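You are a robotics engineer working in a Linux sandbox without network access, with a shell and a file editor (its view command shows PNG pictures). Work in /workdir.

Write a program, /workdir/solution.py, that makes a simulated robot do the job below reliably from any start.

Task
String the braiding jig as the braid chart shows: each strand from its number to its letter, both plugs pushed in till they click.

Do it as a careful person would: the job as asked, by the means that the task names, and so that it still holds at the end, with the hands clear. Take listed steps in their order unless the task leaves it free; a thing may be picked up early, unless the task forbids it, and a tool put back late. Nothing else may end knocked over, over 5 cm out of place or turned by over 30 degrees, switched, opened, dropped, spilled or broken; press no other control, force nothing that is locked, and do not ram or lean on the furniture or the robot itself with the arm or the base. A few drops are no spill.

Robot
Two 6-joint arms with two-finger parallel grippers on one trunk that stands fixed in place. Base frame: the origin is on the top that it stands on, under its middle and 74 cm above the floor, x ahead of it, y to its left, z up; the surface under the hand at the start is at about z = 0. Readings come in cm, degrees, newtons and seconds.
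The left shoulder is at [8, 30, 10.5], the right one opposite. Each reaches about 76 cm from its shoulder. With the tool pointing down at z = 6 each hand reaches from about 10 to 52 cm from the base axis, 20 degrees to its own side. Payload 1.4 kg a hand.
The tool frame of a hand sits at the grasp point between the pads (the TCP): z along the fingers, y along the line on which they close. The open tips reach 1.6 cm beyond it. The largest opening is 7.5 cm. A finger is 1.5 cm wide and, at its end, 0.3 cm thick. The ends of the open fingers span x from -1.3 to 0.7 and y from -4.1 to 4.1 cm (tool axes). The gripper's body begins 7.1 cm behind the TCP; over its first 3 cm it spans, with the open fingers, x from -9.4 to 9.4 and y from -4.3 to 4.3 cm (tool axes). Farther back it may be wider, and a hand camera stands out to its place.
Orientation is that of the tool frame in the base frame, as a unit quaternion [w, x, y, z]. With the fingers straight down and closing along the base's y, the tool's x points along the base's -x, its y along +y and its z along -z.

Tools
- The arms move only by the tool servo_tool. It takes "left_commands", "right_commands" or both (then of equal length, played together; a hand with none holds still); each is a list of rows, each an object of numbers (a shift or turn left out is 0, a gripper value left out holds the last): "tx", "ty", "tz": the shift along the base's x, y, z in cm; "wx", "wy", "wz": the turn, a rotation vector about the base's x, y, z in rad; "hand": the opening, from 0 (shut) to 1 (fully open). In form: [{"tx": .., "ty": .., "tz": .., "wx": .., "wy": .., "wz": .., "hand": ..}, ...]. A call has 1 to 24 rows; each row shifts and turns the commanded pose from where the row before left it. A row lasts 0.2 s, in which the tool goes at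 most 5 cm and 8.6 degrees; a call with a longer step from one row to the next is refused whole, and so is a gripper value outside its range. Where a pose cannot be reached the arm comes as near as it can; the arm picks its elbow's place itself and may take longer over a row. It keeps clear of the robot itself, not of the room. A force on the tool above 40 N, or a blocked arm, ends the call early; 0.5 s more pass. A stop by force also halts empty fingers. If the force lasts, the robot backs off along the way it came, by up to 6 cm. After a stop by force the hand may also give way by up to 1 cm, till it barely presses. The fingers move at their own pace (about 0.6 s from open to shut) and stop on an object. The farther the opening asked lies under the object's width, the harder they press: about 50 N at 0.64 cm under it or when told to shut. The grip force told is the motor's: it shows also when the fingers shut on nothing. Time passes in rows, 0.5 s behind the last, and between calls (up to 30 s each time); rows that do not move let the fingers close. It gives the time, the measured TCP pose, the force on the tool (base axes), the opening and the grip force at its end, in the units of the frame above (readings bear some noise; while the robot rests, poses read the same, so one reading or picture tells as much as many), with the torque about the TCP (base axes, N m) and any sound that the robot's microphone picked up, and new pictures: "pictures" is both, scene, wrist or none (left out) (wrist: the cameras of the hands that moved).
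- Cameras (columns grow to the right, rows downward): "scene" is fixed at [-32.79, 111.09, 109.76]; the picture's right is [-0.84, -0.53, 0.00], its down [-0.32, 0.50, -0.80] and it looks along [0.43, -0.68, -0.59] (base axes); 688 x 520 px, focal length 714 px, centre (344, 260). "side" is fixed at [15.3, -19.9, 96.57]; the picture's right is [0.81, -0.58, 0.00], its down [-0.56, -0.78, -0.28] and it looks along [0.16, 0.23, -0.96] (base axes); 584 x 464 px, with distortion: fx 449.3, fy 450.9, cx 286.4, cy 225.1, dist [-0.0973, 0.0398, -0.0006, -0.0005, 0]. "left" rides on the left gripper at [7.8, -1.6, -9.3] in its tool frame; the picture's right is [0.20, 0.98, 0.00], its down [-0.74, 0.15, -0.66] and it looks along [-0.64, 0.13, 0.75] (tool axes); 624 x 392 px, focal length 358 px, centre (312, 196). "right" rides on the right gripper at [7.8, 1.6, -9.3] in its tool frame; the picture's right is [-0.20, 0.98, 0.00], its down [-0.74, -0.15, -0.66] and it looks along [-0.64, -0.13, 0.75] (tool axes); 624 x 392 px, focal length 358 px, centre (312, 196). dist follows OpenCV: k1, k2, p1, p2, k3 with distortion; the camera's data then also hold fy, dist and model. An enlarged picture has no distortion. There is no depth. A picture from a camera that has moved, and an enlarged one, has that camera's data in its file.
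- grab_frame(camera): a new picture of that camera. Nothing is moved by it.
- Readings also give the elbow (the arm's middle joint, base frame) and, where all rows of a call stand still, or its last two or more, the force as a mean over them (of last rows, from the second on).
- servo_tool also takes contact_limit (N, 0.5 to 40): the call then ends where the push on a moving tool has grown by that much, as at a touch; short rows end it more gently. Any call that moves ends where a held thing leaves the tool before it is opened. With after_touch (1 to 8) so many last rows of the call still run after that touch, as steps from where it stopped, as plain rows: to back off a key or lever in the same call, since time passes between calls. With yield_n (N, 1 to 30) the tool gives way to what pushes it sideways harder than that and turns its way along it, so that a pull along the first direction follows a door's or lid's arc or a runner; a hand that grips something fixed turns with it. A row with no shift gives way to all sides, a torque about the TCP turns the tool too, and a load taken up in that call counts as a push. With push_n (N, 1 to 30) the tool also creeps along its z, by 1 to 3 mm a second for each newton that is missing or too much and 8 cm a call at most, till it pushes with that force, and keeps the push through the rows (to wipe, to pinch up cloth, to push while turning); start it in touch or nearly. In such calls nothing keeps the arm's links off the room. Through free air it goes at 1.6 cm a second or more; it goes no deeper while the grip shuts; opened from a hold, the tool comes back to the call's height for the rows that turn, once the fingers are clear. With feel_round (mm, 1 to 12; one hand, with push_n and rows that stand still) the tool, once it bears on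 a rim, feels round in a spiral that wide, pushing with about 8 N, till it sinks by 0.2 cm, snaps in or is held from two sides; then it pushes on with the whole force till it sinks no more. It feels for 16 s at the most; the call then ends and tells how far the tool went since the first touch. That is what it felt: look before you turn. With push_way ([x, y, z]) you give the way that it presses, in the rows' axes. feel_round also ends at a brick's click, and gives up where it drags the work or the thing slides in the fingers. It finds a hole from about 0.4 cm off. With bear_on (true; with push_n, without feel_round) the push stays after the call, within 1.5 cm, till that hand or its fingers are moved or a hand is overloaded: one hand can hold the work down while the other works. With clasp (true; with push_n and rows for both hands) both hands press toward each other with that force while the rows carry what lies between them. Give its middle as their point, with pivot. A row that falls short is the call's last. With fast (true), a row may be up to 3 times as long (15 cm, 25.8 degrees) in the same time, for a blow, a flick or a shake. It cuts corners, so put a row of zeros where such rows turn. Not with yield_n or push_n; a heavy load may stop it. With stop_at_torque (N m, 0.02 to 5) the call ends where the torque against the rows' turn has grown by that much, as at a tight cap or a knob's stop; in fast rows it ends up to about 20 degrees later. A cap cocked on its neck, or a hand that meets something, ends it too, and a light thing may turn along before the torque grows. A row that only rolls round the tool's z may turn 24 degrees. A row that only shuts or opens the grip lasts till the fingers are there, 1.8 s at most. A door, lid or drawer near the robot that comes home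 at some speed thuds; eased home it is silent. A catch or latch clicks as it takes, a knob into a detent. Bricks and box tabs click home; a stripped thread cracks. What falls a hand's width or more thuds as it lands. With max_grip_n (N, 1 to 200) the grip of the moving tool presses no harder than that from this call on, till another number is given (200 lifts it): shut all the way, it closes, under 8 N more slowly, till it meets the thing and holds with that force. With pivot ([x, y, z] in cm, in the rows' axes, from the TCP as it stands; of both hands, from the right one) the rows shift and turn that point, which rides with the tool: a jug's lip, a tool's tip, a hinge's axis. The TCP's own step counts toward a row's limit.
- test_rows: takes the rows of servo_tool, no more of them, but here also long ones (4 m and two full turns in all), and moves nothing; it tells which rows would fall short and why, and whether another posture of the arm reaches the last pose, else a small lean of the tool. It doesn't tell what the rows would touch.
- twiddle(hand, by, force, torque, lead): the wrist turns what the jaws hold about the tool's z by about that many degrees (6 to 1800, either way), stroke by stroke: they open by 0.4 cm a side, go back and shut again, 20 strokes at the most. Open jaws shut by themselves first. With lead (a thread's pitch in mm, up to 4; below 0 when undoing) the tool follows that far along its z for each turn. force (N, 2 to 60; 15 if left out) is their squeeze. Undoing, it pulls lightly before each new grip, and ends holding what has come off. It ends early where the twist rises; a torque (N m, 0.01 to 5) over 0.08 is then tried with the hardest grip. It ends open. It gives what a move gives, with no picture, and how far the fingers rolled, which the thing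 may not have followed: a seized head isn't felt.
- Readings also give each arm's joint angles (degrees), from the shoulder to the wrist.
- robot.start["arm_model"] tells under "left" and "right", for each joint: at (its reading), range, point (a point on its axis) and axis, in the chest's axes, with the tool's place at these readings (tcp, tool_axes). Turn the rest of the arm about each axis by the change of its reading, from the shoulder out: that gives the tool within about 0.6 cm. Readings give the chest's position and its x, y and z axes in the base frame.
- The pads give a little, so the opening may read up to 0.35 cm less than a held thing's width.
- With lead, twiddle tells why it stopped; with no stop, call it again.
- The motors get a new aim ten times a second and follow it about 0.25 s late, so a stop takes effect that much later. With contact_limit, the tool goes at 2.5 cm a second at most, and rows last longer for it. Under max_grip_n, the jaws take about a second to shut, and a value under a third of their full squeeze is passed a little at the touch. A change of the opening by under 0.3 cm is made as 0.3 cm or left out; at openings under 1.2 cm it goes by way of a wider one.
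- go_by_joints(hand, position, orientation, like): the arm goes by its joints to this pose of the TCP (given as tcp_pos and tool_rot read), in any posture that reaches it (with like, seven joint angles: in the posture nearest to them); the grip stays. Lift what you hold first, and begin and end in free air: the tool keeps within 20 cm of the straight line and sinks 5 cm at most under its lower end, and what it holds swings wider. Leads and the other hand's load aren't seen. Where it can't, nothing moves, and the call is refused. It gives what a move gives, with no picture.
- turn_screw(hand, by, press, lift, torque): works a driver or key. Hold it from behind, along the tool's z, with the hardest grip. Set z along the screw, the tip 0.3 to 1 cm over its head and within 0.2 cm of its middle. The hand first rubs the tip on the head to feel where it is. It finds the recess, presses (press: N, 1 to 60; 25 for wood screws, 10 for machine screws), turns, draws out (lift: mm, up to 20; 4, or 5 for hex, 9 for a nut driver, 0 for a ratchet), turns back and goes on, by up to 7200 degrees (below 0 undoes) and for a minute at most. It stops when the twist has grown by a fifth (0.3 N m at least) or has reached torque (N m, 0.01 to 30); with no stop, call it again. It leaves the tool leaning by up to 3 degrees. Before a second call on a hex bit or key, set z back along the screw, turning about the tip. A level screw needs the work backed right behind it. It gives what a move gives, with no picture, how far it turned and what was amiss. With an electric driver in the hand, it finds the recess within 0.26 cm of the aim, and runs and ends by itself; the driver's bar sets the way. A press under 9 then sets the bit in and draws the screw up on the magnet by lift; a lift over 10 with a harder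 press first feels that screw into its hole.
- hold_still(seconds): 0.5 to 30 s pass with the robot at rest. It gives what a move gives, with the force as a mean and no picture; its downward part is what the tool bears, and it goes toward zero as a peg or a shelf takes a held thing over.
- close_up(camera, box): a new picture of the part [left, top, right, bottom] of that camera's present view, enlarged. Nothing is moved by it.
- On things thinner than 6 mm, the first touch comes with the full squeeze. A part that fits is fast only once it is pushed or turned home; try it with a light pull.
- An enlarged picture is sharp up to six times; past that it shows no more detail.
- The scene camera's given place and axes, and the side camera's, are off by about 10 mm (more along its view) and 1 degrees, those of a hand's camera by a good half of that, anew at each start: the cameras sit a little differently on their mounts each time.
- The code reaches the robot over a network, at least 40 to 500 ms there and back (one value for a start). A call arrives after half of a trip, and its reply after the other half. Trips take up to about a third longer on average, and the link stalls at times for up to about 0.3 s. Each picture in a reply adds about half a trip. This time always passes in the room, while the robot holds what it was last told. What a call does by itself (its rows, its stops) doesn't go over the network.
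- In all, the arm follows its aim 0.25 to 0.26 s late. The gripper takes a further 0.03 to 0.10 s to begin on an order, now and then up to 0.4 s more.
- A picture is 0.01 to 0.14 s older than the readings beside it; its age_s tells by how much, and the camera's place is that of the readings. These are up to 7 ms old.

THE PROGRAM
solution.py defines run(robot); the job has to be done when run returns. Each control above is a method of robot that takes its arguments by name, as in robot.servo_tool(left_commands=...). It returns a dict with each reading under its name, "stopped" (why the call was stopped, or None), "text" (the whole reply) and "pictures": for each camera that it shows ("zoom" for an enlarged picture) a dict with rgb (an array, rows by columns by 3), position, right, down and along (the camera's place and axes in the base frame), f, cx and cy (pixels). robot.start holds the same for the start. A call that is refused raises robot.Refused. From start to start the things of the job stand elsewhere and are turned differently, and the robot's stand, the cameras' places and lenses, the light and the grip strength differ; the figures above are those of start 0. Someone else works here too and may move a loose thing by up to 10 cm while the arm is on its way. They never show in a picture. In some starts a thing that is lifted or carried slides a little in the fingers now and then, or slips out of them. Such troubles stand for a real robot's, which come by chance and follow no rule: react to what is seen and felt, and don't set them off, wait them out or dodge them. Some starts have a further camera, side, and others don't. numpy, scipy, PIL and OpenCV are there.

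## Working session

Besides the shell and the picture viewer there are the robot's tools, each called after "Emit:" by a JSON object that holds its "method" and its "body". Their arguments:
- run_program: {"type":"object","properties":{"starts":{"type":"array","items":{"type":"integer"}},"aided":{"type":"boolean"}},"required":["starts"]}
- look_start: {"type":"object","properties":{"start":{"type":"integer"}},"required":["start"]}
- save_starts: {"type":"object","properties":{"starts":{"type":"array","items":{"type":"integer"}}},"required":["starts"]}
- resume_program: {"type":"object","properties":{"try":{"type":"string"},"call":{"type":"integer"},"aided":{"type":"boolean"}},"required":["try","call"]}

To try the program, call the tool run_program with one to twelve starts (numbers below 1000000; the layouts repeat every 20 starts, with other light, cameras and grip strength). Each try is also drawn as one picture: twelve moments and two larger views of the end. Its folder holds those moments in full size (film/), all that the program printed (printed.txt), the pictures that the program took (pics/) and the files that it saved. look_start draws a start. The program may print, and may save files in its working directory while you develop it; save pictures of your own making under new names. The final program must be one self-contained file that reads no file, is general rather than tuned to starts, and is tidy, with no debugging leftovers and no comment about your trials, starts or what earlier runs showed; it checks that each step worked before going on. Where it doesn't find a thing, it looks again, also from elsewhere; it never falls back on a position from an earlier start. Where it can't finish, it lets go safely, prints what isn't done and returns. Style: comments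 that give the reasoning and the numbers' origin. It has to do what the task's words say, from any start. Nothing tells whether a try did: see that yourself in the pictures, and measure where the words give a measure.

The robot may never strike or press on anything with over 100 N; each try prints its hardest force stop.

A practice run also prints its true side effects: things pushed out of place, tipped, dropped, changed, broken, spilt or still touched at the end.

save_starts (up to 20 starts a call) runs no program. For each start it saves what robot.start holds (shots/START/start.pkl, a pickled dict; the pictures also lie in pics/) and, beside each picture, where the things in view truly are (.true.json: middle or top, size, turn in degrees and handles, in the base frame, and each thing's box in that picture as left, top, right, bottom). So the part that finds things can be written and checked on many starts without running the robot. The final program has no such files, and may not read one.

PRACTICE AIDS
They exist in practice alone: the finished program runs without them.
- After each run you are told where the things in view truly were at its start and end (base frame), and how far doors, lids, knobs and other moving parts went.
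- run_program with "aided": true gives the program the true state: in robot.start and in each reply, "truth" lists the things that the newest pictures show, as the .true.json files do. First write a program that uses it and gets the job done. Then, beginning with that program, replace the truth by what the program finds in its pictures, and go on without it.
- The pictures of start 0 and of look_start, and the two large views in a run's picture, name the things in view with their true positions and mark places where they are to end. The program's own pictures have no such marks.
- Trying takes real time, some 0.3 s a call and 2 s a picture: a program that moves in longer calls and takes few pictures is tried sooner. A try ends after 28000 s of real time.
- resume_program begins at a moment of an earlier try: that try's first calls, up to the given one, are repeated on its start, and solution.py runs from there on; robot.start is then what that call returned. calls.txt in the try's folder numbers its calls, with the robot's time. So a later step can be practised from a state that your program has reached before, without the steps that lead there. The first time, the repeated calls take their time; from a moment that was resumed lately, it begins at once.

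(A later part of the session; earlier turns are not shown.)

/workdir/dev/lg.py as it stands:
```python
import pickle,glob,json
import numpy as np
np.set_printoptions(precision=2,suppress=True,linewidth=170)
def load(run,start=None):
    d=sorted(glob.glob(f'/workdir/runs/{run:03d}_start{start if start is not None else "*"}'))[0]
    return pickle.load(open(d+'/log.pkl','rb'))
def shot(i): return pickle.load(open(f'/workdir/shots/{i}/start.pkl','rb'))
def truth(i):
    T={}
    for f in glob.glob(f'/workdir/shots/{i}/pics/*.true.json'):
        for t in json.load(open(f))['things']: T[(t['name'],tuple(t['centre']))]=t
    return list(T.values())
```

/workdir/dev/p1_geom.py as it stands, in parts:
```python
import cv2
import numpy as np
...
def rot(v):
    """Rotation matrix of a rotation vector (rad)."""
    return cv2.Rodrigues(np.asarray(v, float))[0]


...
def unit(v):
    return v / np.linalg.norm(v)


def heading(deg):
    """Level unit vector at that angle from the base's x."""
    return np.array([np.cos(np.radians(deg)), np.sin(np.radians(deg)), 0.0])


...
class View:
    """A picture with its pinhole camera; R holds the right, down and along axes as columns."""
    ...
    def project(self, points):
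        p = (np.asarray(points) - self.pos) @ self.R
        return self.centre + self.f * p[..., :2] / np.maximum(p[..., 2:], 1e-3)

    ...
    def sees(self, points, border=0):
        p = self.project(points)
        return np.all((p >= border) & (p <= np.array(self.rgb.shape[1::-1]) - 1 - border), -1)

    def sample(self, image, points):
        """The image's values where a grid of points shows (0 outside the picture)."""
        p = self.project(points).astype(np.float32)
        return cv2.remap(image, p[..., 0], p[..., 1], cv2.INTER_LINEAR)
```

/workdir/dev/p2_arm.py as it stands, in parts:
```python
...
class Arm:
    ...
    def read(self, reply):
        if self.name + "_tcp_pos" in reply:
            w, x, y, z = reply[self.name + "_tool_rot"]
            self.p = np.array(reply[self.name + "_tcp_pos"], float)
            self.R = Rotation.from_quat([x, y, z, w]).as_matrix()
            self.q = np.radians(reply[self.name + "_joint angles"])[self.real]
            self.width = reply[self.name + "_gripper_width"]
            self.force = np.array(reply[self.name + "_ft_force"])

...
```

```bash
cd /workdir/dev; cat > p3_vision.py <<'E'

# ---------------------------------------------------------------- colours and plugs

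COLOURS = ("orange", "green", "blue", "yellow")

# A plug's coloured body as rings (place along the axis from its front face, radius), cm.
PLUG_RINGS = np.array([(0.0, 0.54), (-0.11, 0.65), (-2.6, 0.65), (-3.3, 0.27)])
PLUG_RADIUS = 0.65
PIN_LENGTH = 0.9


def colour_score(rgb, colour):
    """Above 0 where a pixel has the strand's colour.

    Log ratios of the channels do not change with brightness or shadow. All wood here lies within
    red/green 0.1..0.6 and green/blue 0.2..0.9; each strand lies well outside, in its own direction.
    """
    smooth = cv2.GaussianBlur(rgb.astype(np.float32), (0, 0), 0.7)
    log = np.log(smooth + 6)   # the 6 keeps the grain in near-black pixels from looking coloured
    rg, gb = log[..., 0] - log[..., 1], log[..., 1] - log[..., 2]
    score = {"orange": lambda: np.minimum(rg - 0.75, gb - 0.2),
             "green": lambda: np.minimum(-rg - 0.1, gb - 0.25),
             "blue": lambda: np.minimum(-gb - 0.12, 0.1 - rg),
             "yellow": lambda: np.minimum(gb - 1.5 * rg - 0.55, 3 * (rg - 0.05))}[colour]()
    return np.minimum(score, (smooth.max(-1) - 20) / 20)


class Plug:
    """A plug's pose: the middle of its front face and the way its pin points."""

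    def __init__(self, face, axis):
        self.face, self.axis = np.asarray(face, float), unit(np.asarray(axis, float))

    def at(self, along):
        return self.face + along * self.axis

    def moved(self, R, t):
        return Plug(R @ self.face + t, R @ self.axis)

    def outline_points(self):
        u = unit(np.cross(self.axis, [0.3, 0.4, 0.87]))
        angles = np.linspace(0, 2 * np.pi, 72, endpoint=False)[:, None]
        circle = np.cos(angles) * u + np.sin(angles) * np.cross(self.axis, u)
        return np.concatenate([self.at(s) + r * circle for s, r in PLUG_RINGS])


def colour_edge(view, colour, plug):
    """Points on the edge of the colour patch at the plug, to a fraction of a pixel."""
    score = colour_score(view.rgb, colour)
    labels = cv2.connectedComponents((score > 0).astype(np.uint8))[1]
    body = np.zeros(labels.shape, np.uint8)
    cv2.fillConvexPoly(body, cv2.convexHull(view.project(plug.outline_points()).astype(np.int32)), 1)
    counts = np.bincount(labels[body > 0], minlength=2)[1:]
    if counts.max() < 20:
        return None
    contours = cv2.findContours((labels == 1 + counts.argmax()).astype(np.uint8),
                                cv2.RETR_EXTERNAL, cv2.CHAIN_APPROX_NONE)[0]
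    edge = ndimage.gaussian_filter1d(max(contours, key=len)[:, 0].astype(float), 2, axis=0, mode="wrap")
    tangent = np.roll(edge, -2, 0) - np.roll(edge, 2, 0)
    normal = tangent[:, ::-1] * [-1, 1] / np.maximum(np.linalg.norm(tangent, axis=1, keepdims=True), 1e-6)
    # The threshold sits at a different point of the blur for each background; the true edge is
    # where the pixel is half plug and half background.
    steps = np.linspace(-4, 4, 17)
    grid = (edge[:, None] + steps[:, None] * normal[:, None]).astype(np.float32)
    profile = cv2.remap(view.rgb.astype(np.float32), grid[..., 0], grid[..., 1], cv2.INTER_LINEAR)
    inner, outer = profile[:, :3].mean(1), profile[:, -3:].mean(1)
    change = inner - outer
    share = np.einsum("nsc,nc->ns", profile - outer[:, None], change) / ((change ** 2).sum(1, keepdims=True) + 1)
    edge = edge + normal * (np.clip(share, 0, 1).sum(1) * 0.5 - 4.25)[:, None]
    keep = np.all((edge > 5) & (edge < np.array(labels.shape[::-1]) - 6), 1)
    return edge[keep], normal[keep]


def fit_plug(view, colour, guess, loose=1.0, slant=0.3):
    """Fit the plug's silhouette. Its known size gives the distance, so this needs no table plane.

    loose (cm) and slant (rad) tell how far the guess may be off. Returns the plug and the share
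    of its outline that was found.
    """
    found = colour_edge(view, colour, guess)
    if found is None or len(found[0]) < 30:
        return guess, 0.0
    stride = max(1, len(found[0]) // 300)
    edge, normal = found[0][::stride], found[1][::stride]
    angles = np.linspace(0, 2 * np.pi, 180, endpoint=False)
    ways = np.array([np.cos(angles), np.sin(angles)])
    u = unit(np.cross(guess.axis, [0.3, 0.4, 0.87]))
    v = np.cross(guess.axis, u)
    cm = np.linalg.norm(guess.face - view.pos) / view.f   # size of a pixel

    def plug_of(x):
        axis = unit(guess.axis + x[3] * u + x[4] * v)
        return Plug(guess.at(-1.3) + x[:3] + 1.3 * axis, axis)

    def gaps(x):
        """Signed distance (cm) of each edge point from the convex silhouette, and its side's normal."""
        hull = cv2.convexHull(view.project(plug_of(x).outline_points()).astype(np.float32), returnPoints=False)
        corners = view.project(plug_of(x).outline_points())[hull[:, 0]]
        sides = np.roll(corners, -1, 0) - corners
        out = sides[:, ::-1] * [1, -1] / np.maximum(np.linalg.norm(sides, axis=1, keepdims=True), 1e-9)
        distance = edge @ out.T - (corners * out).sum(1)
        return distance.max(1) * cm, out[distance.argmax(1)], np.linalg.norm(sides, axis=1).sum()

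    # From coarse to fine: the cord, the pin and the fingers spoil parts of the edge, and drop out.
    x = np.zeros(5)
    for band in (0.5, 0.25, 0.12, 0.06, 0.03, 0.03):
        gap, out, _ = gaps(x)
        use = (np.abs(gap) < band) & ((out * normal).sum(1) > 0.8)
        if use.sum() < 15:
            return guess, 0.0
        x = least_squares(lambda x: np.r_[gaps(x)[0][use] / (0.5 * band), x[:3] / loose, x[3:] / slant],
                          x, loss="soft_l1", diff_step=None, max_nfev=12).x
    gap, out, length = gaps(x)
    DEBUG.update(edge=edge, use=use, gap=gap)
    return plug_of(x), (np.abs(gap) < 0.03).sum() * stride / (0.9 * length)

DEBUG = {}

# ---------------------------------------------------------------- the jig

# A rail's frame: origin amid its four sockets on the inner face, x towards 1 or A, z up, y as the
# base's. The figures (cm) were triangulated from close views of the rails.
SOCKET_X = np.array([6.0, 2.0, -2.0, -6.0])
RAIL_TOP = 1.51          # over the sockets
ARROW_Y = 0.72           # an arrow mark's centroid, from the inner face
GLYPHS = {1: [(-0.09, 1.30), (-0.03, 1.32), (0.0, 1.25), (-0.01, 1.23)],     # centroids of 1..4 and
          -1: [(-0.04, 1.26), (0.02, 1.22), (0.02, 1.17), (0.03, 1.22)]}     # A..D, from their arrows
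SOCKET_Z = 3.2           # over the table


class Rail:
    """Pose of the number rail (side 1) or the letter rail (side -1)."""

    def __init__(self, side, origin, R=np.eye(3)):
        self.side, self.origin, self.R = side, np.asarray(origin, float), R

    def socket(self, k):
        return self.origin + SOCKET_X[k] * self.R[:, 0]

    @property
    def inward(self):
        """The way a plug is pushed."""
        return self.side * self.R[:, 1]

    def marks(self):
        """The four arrows, then the four glyphs, in the rail's frame."""
        glyphs = np.array(GLYPHS[self.side])
        x = np.r_[SOCKET_X, SOCKET_X + glyphs[:, 0]]
        y = self.side * (ARROW_Y + np.r_[np.zeros(4), glyphs[:, 1]])
        return np.column_stack([x, y, np.full(8, RAIL_TOP)])


def dark_marks(view, rail, slack):
    """Small dark spots on the rail's top plane: centroids (rail frame) and areas (cm2)."""
    res = 20   # pixels a cm
    x, y = np.meshgrid(np.arange(-9 - slack, 9 + slack, 1 / res),
                       rail.side * 1.5 + np.arange(-3 - slack, 3 + slack, 1 / res), indexing="ij")
    grid = np.stack([x, y, np.full_like(x, RAIL_TOP)], -1)
    world = grid @ rail.R.T + rail.origin
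    grey = cv2.GaussianBlur(view.sample(view.rgb, world)[..., :2].astype(np.float32).sum(-1), (0, 0), 0.7) + 2
    # Closing over 0.95 cm wipes out the print and leaves the wood with its shadows.
    dark = 1 - grey / cv2.morphologyEx(grey, cv2.MORPH_CLOSE, cv2.getStructuringElement(cv2.MORPH_ELLIPSE, (19, 19)))
    inside = view.sees(world, 2)
    count, labels, stats, _ = cv2.connectedComponentsWithStats((dark > 0.4).astype(np.uint8))
    centres, areas = [], []
    for i in range(1, count):
        left, top, w, h, size = stats[i]
        box = np.s_[top - 4:top + h + 4, left - 4:left + w + 4]
        if size < 15 or max(w, h) > 3 * res or min(left, top) < 4 or not inside[box].all():
            continue
        spot = labels[box] == i
        depth = np.percentile(dark[box][spot], 80)
        weight = np.clip(2 * dark[box] / depth - 0.5, 0, 1) * ndimage.binary_dilation(spot, iterations=2)
        if depth > 0.5:
            centres.append(np.tensordot(weight, grid[box]) / weight.sum())
            areas.append(weight.sum() / res ** 2)
    return np.array(centres).reshape(-1, 3), np.array(areas)


def find_rail(view, guess, slack):
    """The rail's pose from its marks, or None; the guess may be off by slack (cm).

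    The marks repeat every 4 cm, so with a slack over half of that all four arrows must show.
    """
    centres, areas = dark_marks(view, guess, slack)
    seen = centres[:, 0] + 1j * centres[:, 1]
    marks = guess.marks()
    model = marks[:, 0] + 1j * marks[:, 1]
    is_arrow, is_glyph = (areas > 0.1) & (areas < 0.42), (areas > 0.5) & (areas < 1.7)
    wrong_kind = ~np.vstack([np.tile(is_arrow, (4, 1)), np.tile(is_glyph, (4, 1))])
    best = None
    for i, j in itertools.permutations(np.flatnonzero(is_arrow), 2):
        for a, b in itertools.combinations(range(4), 2):
            zoom = (seen[i] - seen[j]) / (model[a] - model[b])
            shift = (seen[i] + seen[j] - model[a] - model[b]) / 2
            if not (0.75 < abs(zoom) < 1.3 and abs(np.angle(zoom)) < 0.3 and abs(shift.real) < slack):
                continue
            distance = np.abs((seen[i] + zoom * (model - model[a]))[:, None] - seen) + 9 * wrong_kind
            hit = distance.min(1) < 0.35
            score = hit.sum() - distance.min(1)[hit].sum() / 2
            enough = hit.sum() >= 4 if slack <= 2 else hit[:4].all() and hit.sum() >= 7
            if enough and hit[4:].any() and (best is None or score > best[0]):
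                best = score, marks[hit], centres[distance.argmin(1)[hit]]
    if best is None:
        return None
    points, pixels = best[1], view.project(best[2] @ guess.R.T + guess.origin)

    def rail_of(x):
        return Rail(guess.side, guess.origin + x[:3], rot(x[3:]) @ guess.R)

    def misses(x):
        rail = rail_of(x)
        return view.project(points @ rail.R.T + rail.origin) - pixels

    # Clean marks fit to about 0.1 px; one that a finger or a cord cuts into is dropped.
    while True:
        x = least_squares(lambda x: np.r_[misses(x).ravel() / 0.1, x[:3] / 3, x[3:] / 0.05], np.zeros(6), method="lm").x
        miss = np.linalg.norm(misses(x), axis=1)
        if miss.max() < 0.4:
            DEBUG.update(marks=len(points), miss=miss.max())
            return rail_of(x)
        if len(points) <= 5:
            return None
        points, pixels = np.delete(points, miss.argmax(), 0), np.delete(pixels, miss.argmax(), 0)

E
sed -i 's/^import cv2$/import itertools\n\nimport cv2/' p1_geom.py
cat > mklib.sh <<'E'
cd /workdir/dev; cat p1_geom.py p2_arm.py p3_vision.py > lib0.py
E
sh mklib.sh; cat > dbg.py <<'E'
from lg import *
from lib0 import *
import lib0
def draw_plug(v,plug,crop=None,size=400):
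    c=v.project(plug.outline_points()); lo,hi=c.min(0),c.max(0); m=(lo+hi)/2; h=(hi-lo).max()*.75 if crop is None else crop
    k=size/(2*h); A=np.array([[k,0,size/2-k*m[0]],[0,k,size/2-k*m[1]]])
    im=cv2.warpAffine(v.rgb,A,(size,size),flags=cv2.INTER_CUBIC)
    T=lambda p:(p*k+A[:,2])
    cv2.polylines(im,[cv2.convexHull((T(c)*16).astype(np.int32))],True,(255,255,255),1,cv2.LINE_AA,4)
    cv2.circle(im,tuple(T(v.project(plug.at(PIN_LENGTH))).astype(int).tolist()),3,(255,0,255),-1)
    D=lib0.DEBUG
    if 'edge' in D:
        for p,u in zip(T(D['edge']),D['use']): cv2.circle(im,tuple(p.astype(int).tolist()),1,(0,255,255) if u else (0,0,0),-1)
    return im
def sheet(ims,cols,name='m'):
    ims=list(ims)
    while len(ims)%cols: ims.append(0*ims[0])
    cv2.imwrite(f'/workdir/tmp/{name}.png',np.vstack([np.hstack(ims[i:i+cols]) for i in range(0,len(ims),cols)])[...,::-1])
def text(im,s,y=14): cv2.putText(im,s,(3,y),0,.45,(0,0,0),3);cv2.putText(im,s,(3,y),0,.45,(255,255,0),1);return im
def toolpose(o,h):
    w,x,y,z=o[h+'_tool_rot'];return np.array(o[h+'_tcp_pos']),Rotation.from_quat([x,y,z,w]).as_matrix()
E
python3 - <<'E'
from dbg import *
import time
ims=[];g=Plug([11-1.2,17.2,.65],heading(185));loc=None
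for t,n,k,o in load(3):
    if 'left_tcp_pos' in o: p,R=toolpose(o,'left')
    for c,pic in o['pictures'].items():
        if t in('hover','down','up','shut','cu','lift','lay2'):
            v=View(pic);t0=time.time()
            if t in('cu','lift','lay2'): g=loc.moved(R,p)
            pl,q=fit_plug(v,'orange',g); loc=pl.moved(R.T,-R.T@p)
            print(t,pl.face,pl.axis,'tool',loc.face,loc.axis,'q %.2f'%q,'%.1fs'%(time.time()-t0)); ims.append(text(draw_plug(v,pl),t))
sheet(ims,4)
E
```

```text
hover [10.5  17.46 -0.42] [-1.   -0.02 -0.07] tool [0.81 0.28 6.45] [0.99 0.07 0.08] q 0.86 0.3s
down [10.4  17.27 -0.18] [-1.   -0.02 -0.03] tool [0.82 0.07 3.49] [1.   0.06 0.04] q 0.82 0.3s
up [10.35 17.31 -0.14] [-1.   -0.03 -0.07] tool [0.81 0.03 1.93] [1.   0.06 0.07] q 0.77 0.3s
shut [10.58 17.29 -0.35] [-0.98 -0.17  0.06] tool [0.62 0.03 2.17] [ 1.   -0.08 -0.05] q 0.55 0.3s
cu [10.32 17.2  -0.09] [-0.97 -0.21 -0.13] tool [ 0.89 -0.04  1.9 ] [ 0.98 -0.12  0.14] q 0.38 0.2s
lift [15.   17.59 10.44] [-0.99 -0.1  -0.1 ] tool [0.04 0.2  3.05] [ 0.99 -0.01  0.11] q 0.52 0.2s
cu [14.23 17.22 11.67] [-0.94 -0.2  -0.27] tool [ 0.84 -0.11  1.83] [ 0.95 -0.12  0.28] q 0.29 0.4s
lay2 [20.48 16.13  1.21] [ 0.12  0.74 -0.66] tool [-0.44  0.11  4.12] [0.77 0.   0.64] q 0.46 0.4s
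```

View /workdir/tmp/m.png

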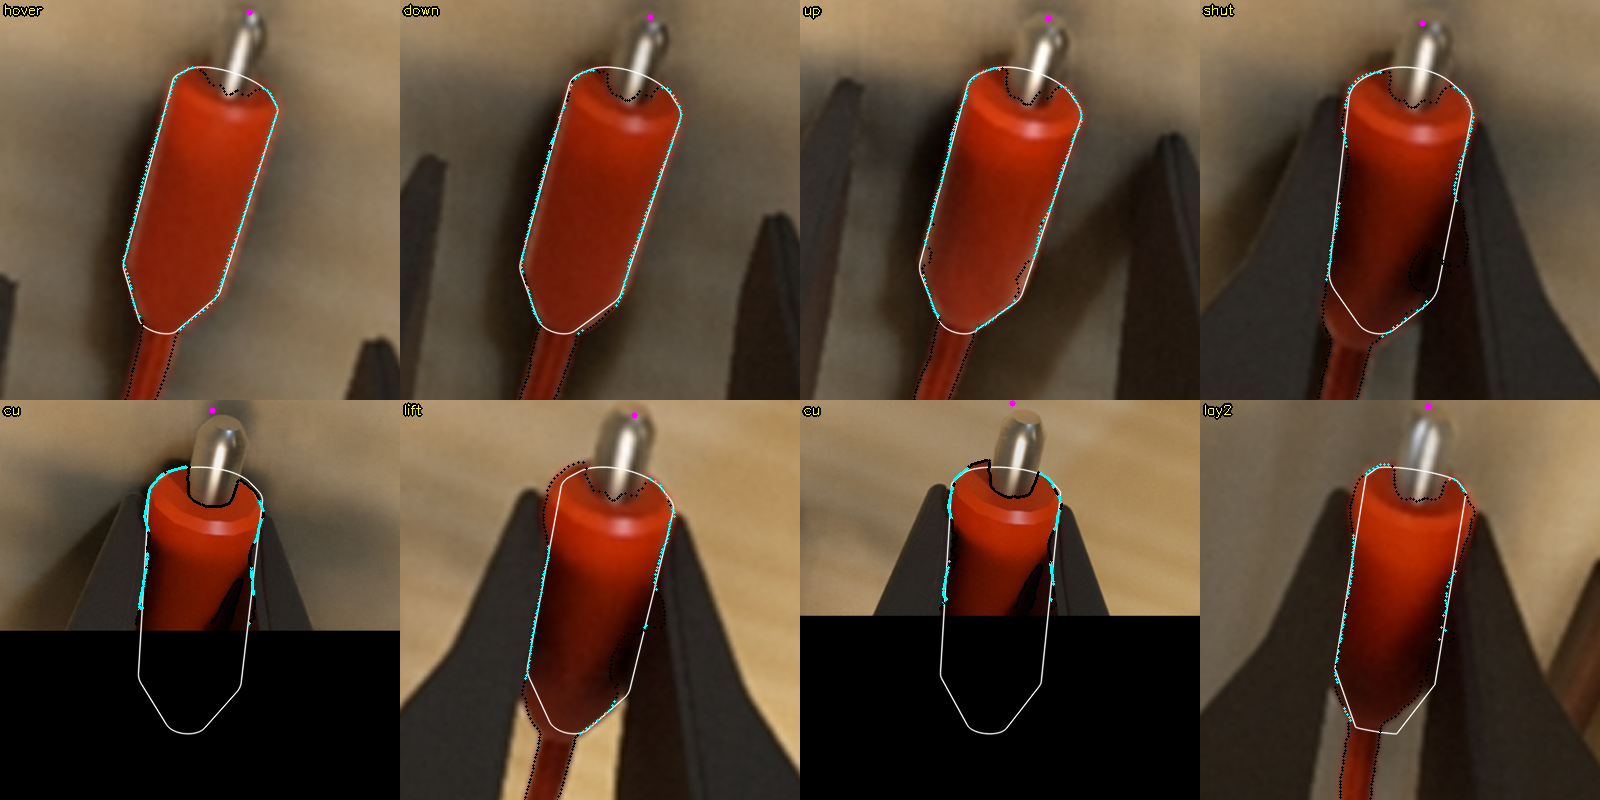

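```bash
cd /workdir; ls -la . dev runs; cat dev/p1_geom.py dev/p2_arm.py
```

```text
.:
total 44
drwxr-xr-x  8 agent agent  4096 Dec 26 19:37 .
drwxr-xr-x 22 root  root   4096 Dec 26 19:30 ..
drwxr-xr-x  2 agent agent  4096 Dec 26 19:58 dev
drwxr-xr-x  2 agent agent  4096 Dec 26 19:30 pics
drwxr-xr-x 11 agent agent  4096 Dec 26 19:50 runs
drwxr-xr-x 22 agent agent  4096 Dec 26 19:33 shots
-rw-r--r--  1 agent agent 10260 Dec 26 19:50 solution.py
drwxr-xr-x  3 agent agent  4096 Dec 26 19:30 start0
drwxr-xr-x  2 agent agent  4096 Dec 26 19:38 tmp

dev:
total 116
drwxr-xr-x 2 agent agent  4096 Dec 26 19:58 .
drwxr-xr-x 8 agent agent  4096 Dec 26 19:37 ..
-rw-r--r-- 1 agent agent  1878 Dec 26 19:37 base0.py
-rw-r--r-- 1 agent agent  1893 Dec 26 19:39 cover.py
-rw-r--r-- 1 agent agent  1133 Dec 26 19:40 cover2.py
-rw-r--r-- 1 agent agent  1213 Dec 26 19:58 dbg.py
-rw-r--r-- 1 agent agent  1765 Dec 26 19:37 e1.py
-rw-r--r-- 1 agent agent  2283 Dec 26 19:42 e2.py
-rw-r--r-- 1 agent agent   669 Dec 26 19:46 e3.py
-rw-r--r-- 1 agent agent  1889 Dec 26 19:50 e4.py
-rw-r--r-- 1 agent agent  1647 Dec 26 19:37 kin.py
-rw-r--r-- 1 agent agent   550 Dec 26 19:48 lg.py
-rw-r--r-- 1 agent agent 18135 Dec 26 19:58 lib0.py
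-rw-r--r-- 1 agent agent    65 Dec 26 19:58 mklib.sh
-rw-r--r-- 1 agent agent   835 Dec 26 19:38 mont.py
-rw-r--r-- 1 agent agent  2543 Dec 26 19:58 p1_geom.py
-rw-r--r-- 1 agent agent  4564 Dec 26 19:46 p2_arm.py
-rw-r--r-- 1 agent agent 11028 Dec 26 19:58 p3_vision.py
-rw-r--r-- 1 agent agent  3849 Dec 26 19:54 t_ba.py
-rw-r--r-- 1 agent agent  1240 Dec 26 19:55 t_col.py
-rw-r--r-- 1 agent agent  1669 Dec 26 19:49 t_marks.py
-rw-r--r-- 1 agent agent  1282 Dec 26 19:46 x_bot.py

runs:
total 44
drwxr-xr-x 11 agent agent 4096 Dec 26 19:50 .
drwxr-xr-x  8 agent agent 4096 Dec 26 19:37 ..
drwxr-xr-x  4 agent agent 4096 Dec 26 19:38 002_start11
drwxr-xr-x  4 agent agent 4096 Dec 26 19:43 003_start11
drwxr-xr-x  4 agent agent 4096 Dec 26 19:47 004_start11
drwxr-xr-x  4 agent agent 4096 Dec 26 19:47 004_start12
drwxr-xr-x  4 agent agent 4096 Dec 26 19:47 004_start13
drwxr-xr-x  4 agent agent 4096 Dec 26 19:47 004_start3
drwxr-xr-x  4 agent agent 4096 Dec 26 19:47 004_start5
drwxr-xr-x  4 agent agent 4096 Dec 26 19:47 004_start8
drwxr-xr-x  4 agent agent 4096 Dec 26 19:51 005_start11
import itertools

import cv2
import numpy as np
from scipy import ndimage
from scipy.optimize import least_squares
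from scipy.spatial.transform import Rotation

UP = np.array([0.0, 0.0, 1.0])


# ---------------------------------------------------------------- geometry

def rot(v):
    """Rotation matrix of a rotation vector (rad)."""
    return cv2.Rodrigues(np.asarray(v, float))[0]


def rotvec(R):
    return Rotation.from_matrix(R).as_rotvec()


def unit(v):
    return v / np.linalg.norm(v)


def heading(deg):
    """Level unit vector at that angle from the base's x."""
    return np.array([np.cos(np.radians(deg)), np.sin(np.radians(deg)), 0.0])


def azimuth(v):
    return np.degrees(np.arctan2(v[1], v[0]))


def tool(view, pitch=0.0, roll=0.0):
    """Tool orientation, fingers about down, its camera looking towards azimuth `view`.

    pitch > 0 swings the fingertips the way the camera looks, roll > 0 to the left of that.
    A plug is held along the tool's x, so roll only turns it about its own axis.
    """
    view, pitch, roll = np.radians([view, pitch, roll])
    return rot([0, 0, view]) @ rot([roll, 0, 0]) @ rot([0, -pitch, 0]) @ np.diag([-1.0, 1.0, -1.0])


class View:
    """A picture with its pinhole camera; R holds the right, down and along axes as columns."""

    def __init__(self, pic):
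        self.rgb = pic["rgb"]
        self.pos = np.array(pic["position"], float)
        self.R = Rotation.from_matrix(np.column_stack([pic["right"], pic["down"], pic["along"]])).as_matrix()
        self.f = pic["f"]
        self.centre = np.array([pic["cx"], pic["cy"]]) - 0.5   # array indices name a pixel's middle

    def project(self, points):
        p = (np.asarray(points) - self.pos) @ self.R
        return self.centre + self.f * p[..., :2] / np.maximum(p[..., 2:], 1e-3)

    def rays(self, pixels):
        d = (np.asarray(pixels, float) - self.centre) / self.f
        return np.concatenate([d, np.ones_like(d[..., :1])], -1) @ self.R.T

    def on_plane(self, pixels, z):
        d = self.rays(pixels)
        return self.pos + d * ((z - self.pos[2]) / np.minimum(d[..., 2:], -1e-3))

    def sees(self, points, border=0):
        p = self.project(points)
        return np.all((p >= border) & (p <= np.array(self.rgb.shape[1::-1]) - 1 - border), -1)

    def sample(self, image, points):
        """The image's values where a grid of points shows (0 outside the picture)."""
        p = self.project(points).astype(np.float32)
        return cv2.remap(image, p[..., 0], p[..., 1], cv2.INTER_LINEAR)


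# ---------------------------------------------------------------- the arms

class Arm:
    """One arm: its kinematics and its latest readings."""

    def __init__(self, start, name):
        self.name = name
        self.side = 1 if name == "left" else -1
        model = start["arm_model"][name]
        chest, axes = np.array(start["chest position"]), np.array(start["chest axes"]).T
        self.real = [i for i, (lo, hi) in enumerate(model["range"]) if hi > lo]   # one entry is a dummy
        self.home = np.radians(model["at"])[self.real]
        self.limits = np.radians(model["range"])[self.real]
        self.points = np.array(model["point"])[self.real] @ axes.T + chest
        self.axes = np.array([unit(axes @ model["axis"][i]) for i in self.real])
        self.tcp = axes @ model["tcp"] + chest
        self.tool_axes = Rotation.from_matrix(axes @ np.array(model["tool_axes"]).T).as_matrix()
        self.read(start)

    def read(self, reply):
        if self.name + "_tcp_pos" in reply:
            w, x, y, z = reply[self.name + "_tool_rot"]
            self.p = np.array(reply[self.name + "_tcp_pos"], float)
            self.R = Rotation.from_quat([x, y, z, w]).as_matrix()
            self.q = np.radians(reply[self.name + "_joint angles"])[self.real]
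            self.width = reply[self.name + "_gripper_width"]
            self.force = np.array(reply[self.name + "_ft_force"])

    def mirrored(self, x, y, z, view, pitch, roll):
        """A pose written for the left arm, as it is for this one."""
        return np.array([x, self.side * y, z], float), tool(self.side * view, pitch, self.side * roll)

    def forward(self, q):
        """TCP, tool orientation, and each joint's point and axis at the angles q."""
        R, t, points, axes = np.eye(3), np.zeros(3), [], []
        for point, axis, turn in zip(self.points, self.axes, q - self.home):
            points.append(R @ point + t)
            axes.append(R @ axis)
            step = rot(axis * turn)
            t = t + R @ (point - step @ point)
            R = R @ step
        return R @ self.tcp + t, R @ self.tool_axes, np.array(points), np.array(axes)

    def solve(self, p, R):
        """Joint angles for a pose and their least distance from a limit (degrees; below 0: out of reach)."""
        # Seed: the start posture, swung towards the target and rolled to its view.
        q = self.home.copy()
        bearing = azimuth(p - self.points[0])
        q[0] = np.radians(bearing) * np.sign(self.axes[0][2])
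        q[5] = np.radians((azimuth(np.cross(R[:, 1], UP)) - bearing + 180) % 360 - 180) * np.sign(self.axes[5][2])
        for _ in range(30):
            p0, R0, points, axes = self.forward(q)
            error = np.r_[p - p0, 20 * cv2.Rodrigues(R @ R0.T)[0].ravel()]   # 20 cm: about the hand's length
            if np.abs(error).max() < 0.02:
                return q, np.degrees(np.minimum(q - self.limits[:, 0], self.limits[:, 1] - q).min())
            J = np.vstack([np.cross(axes, p0 - points).T, 20 * axes.T])
            step = np.linalg.solve(J.T @ J + np.eye(6), J.T @ error)
            q = q + step * min(1.0, 0.5 / np.abs(step).max())
        return q, -90.0

    def line(self, p, R):
        """Straight path from the present pose, as a function of 0..1."""
        p0, R0, turn = self.p, self.R, rotvec(R @ self.R.T)
        return lambda s: (p0 + s * (p - p0), rot(s * turn) @ R0)

    def swing(self, p, R):
        """Path that is straight in the joints, so it stays inside their limits all the way."""
        q0, q1 = self.q, self.solve(p, R)[0]
        slip = self.p - self.forward(q0)[0]   # the model and the readings differ by a few mm

        def path(s):
            position, orientation = self.forward(q0 + s * (q1 - q0))[:2]
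            return position + (1 - s) * slip, orientation
        return path


def row(shift=(0, 0, 0), turn=(0, 0, 0), **more):
    return dict(zip(("tx", "ty", "tz", "wx", "wy", "wz"), map(float, [*shift, *turn])), **more)


def rows_along(path, count):
    poses = [path(s) for s in np.linspace(0, 1, count + 1)]
    return [row(p1 - p0, rotvec(R1 @ R0.T)) for (p0, R0), (p1, R1) in zip(poses, poses[1:])]


def rows_needed(path, step):
    """Rows for a path at `step` cm a row; a row's turn stays under the servo's 8.6 degrees."""
    rows = np.array([list(r.values()) for r in rows_along(path, 12)])
    shift, turn = np.linalg.norm(rows[:, :3], axis=1).max(), np.linalg.norm(rows[:, 3:], axis=1).max()
    return max(1, int(np.ceil(12 * max(shift / step, turn / min(0.135, 0.07 * step)))))
```

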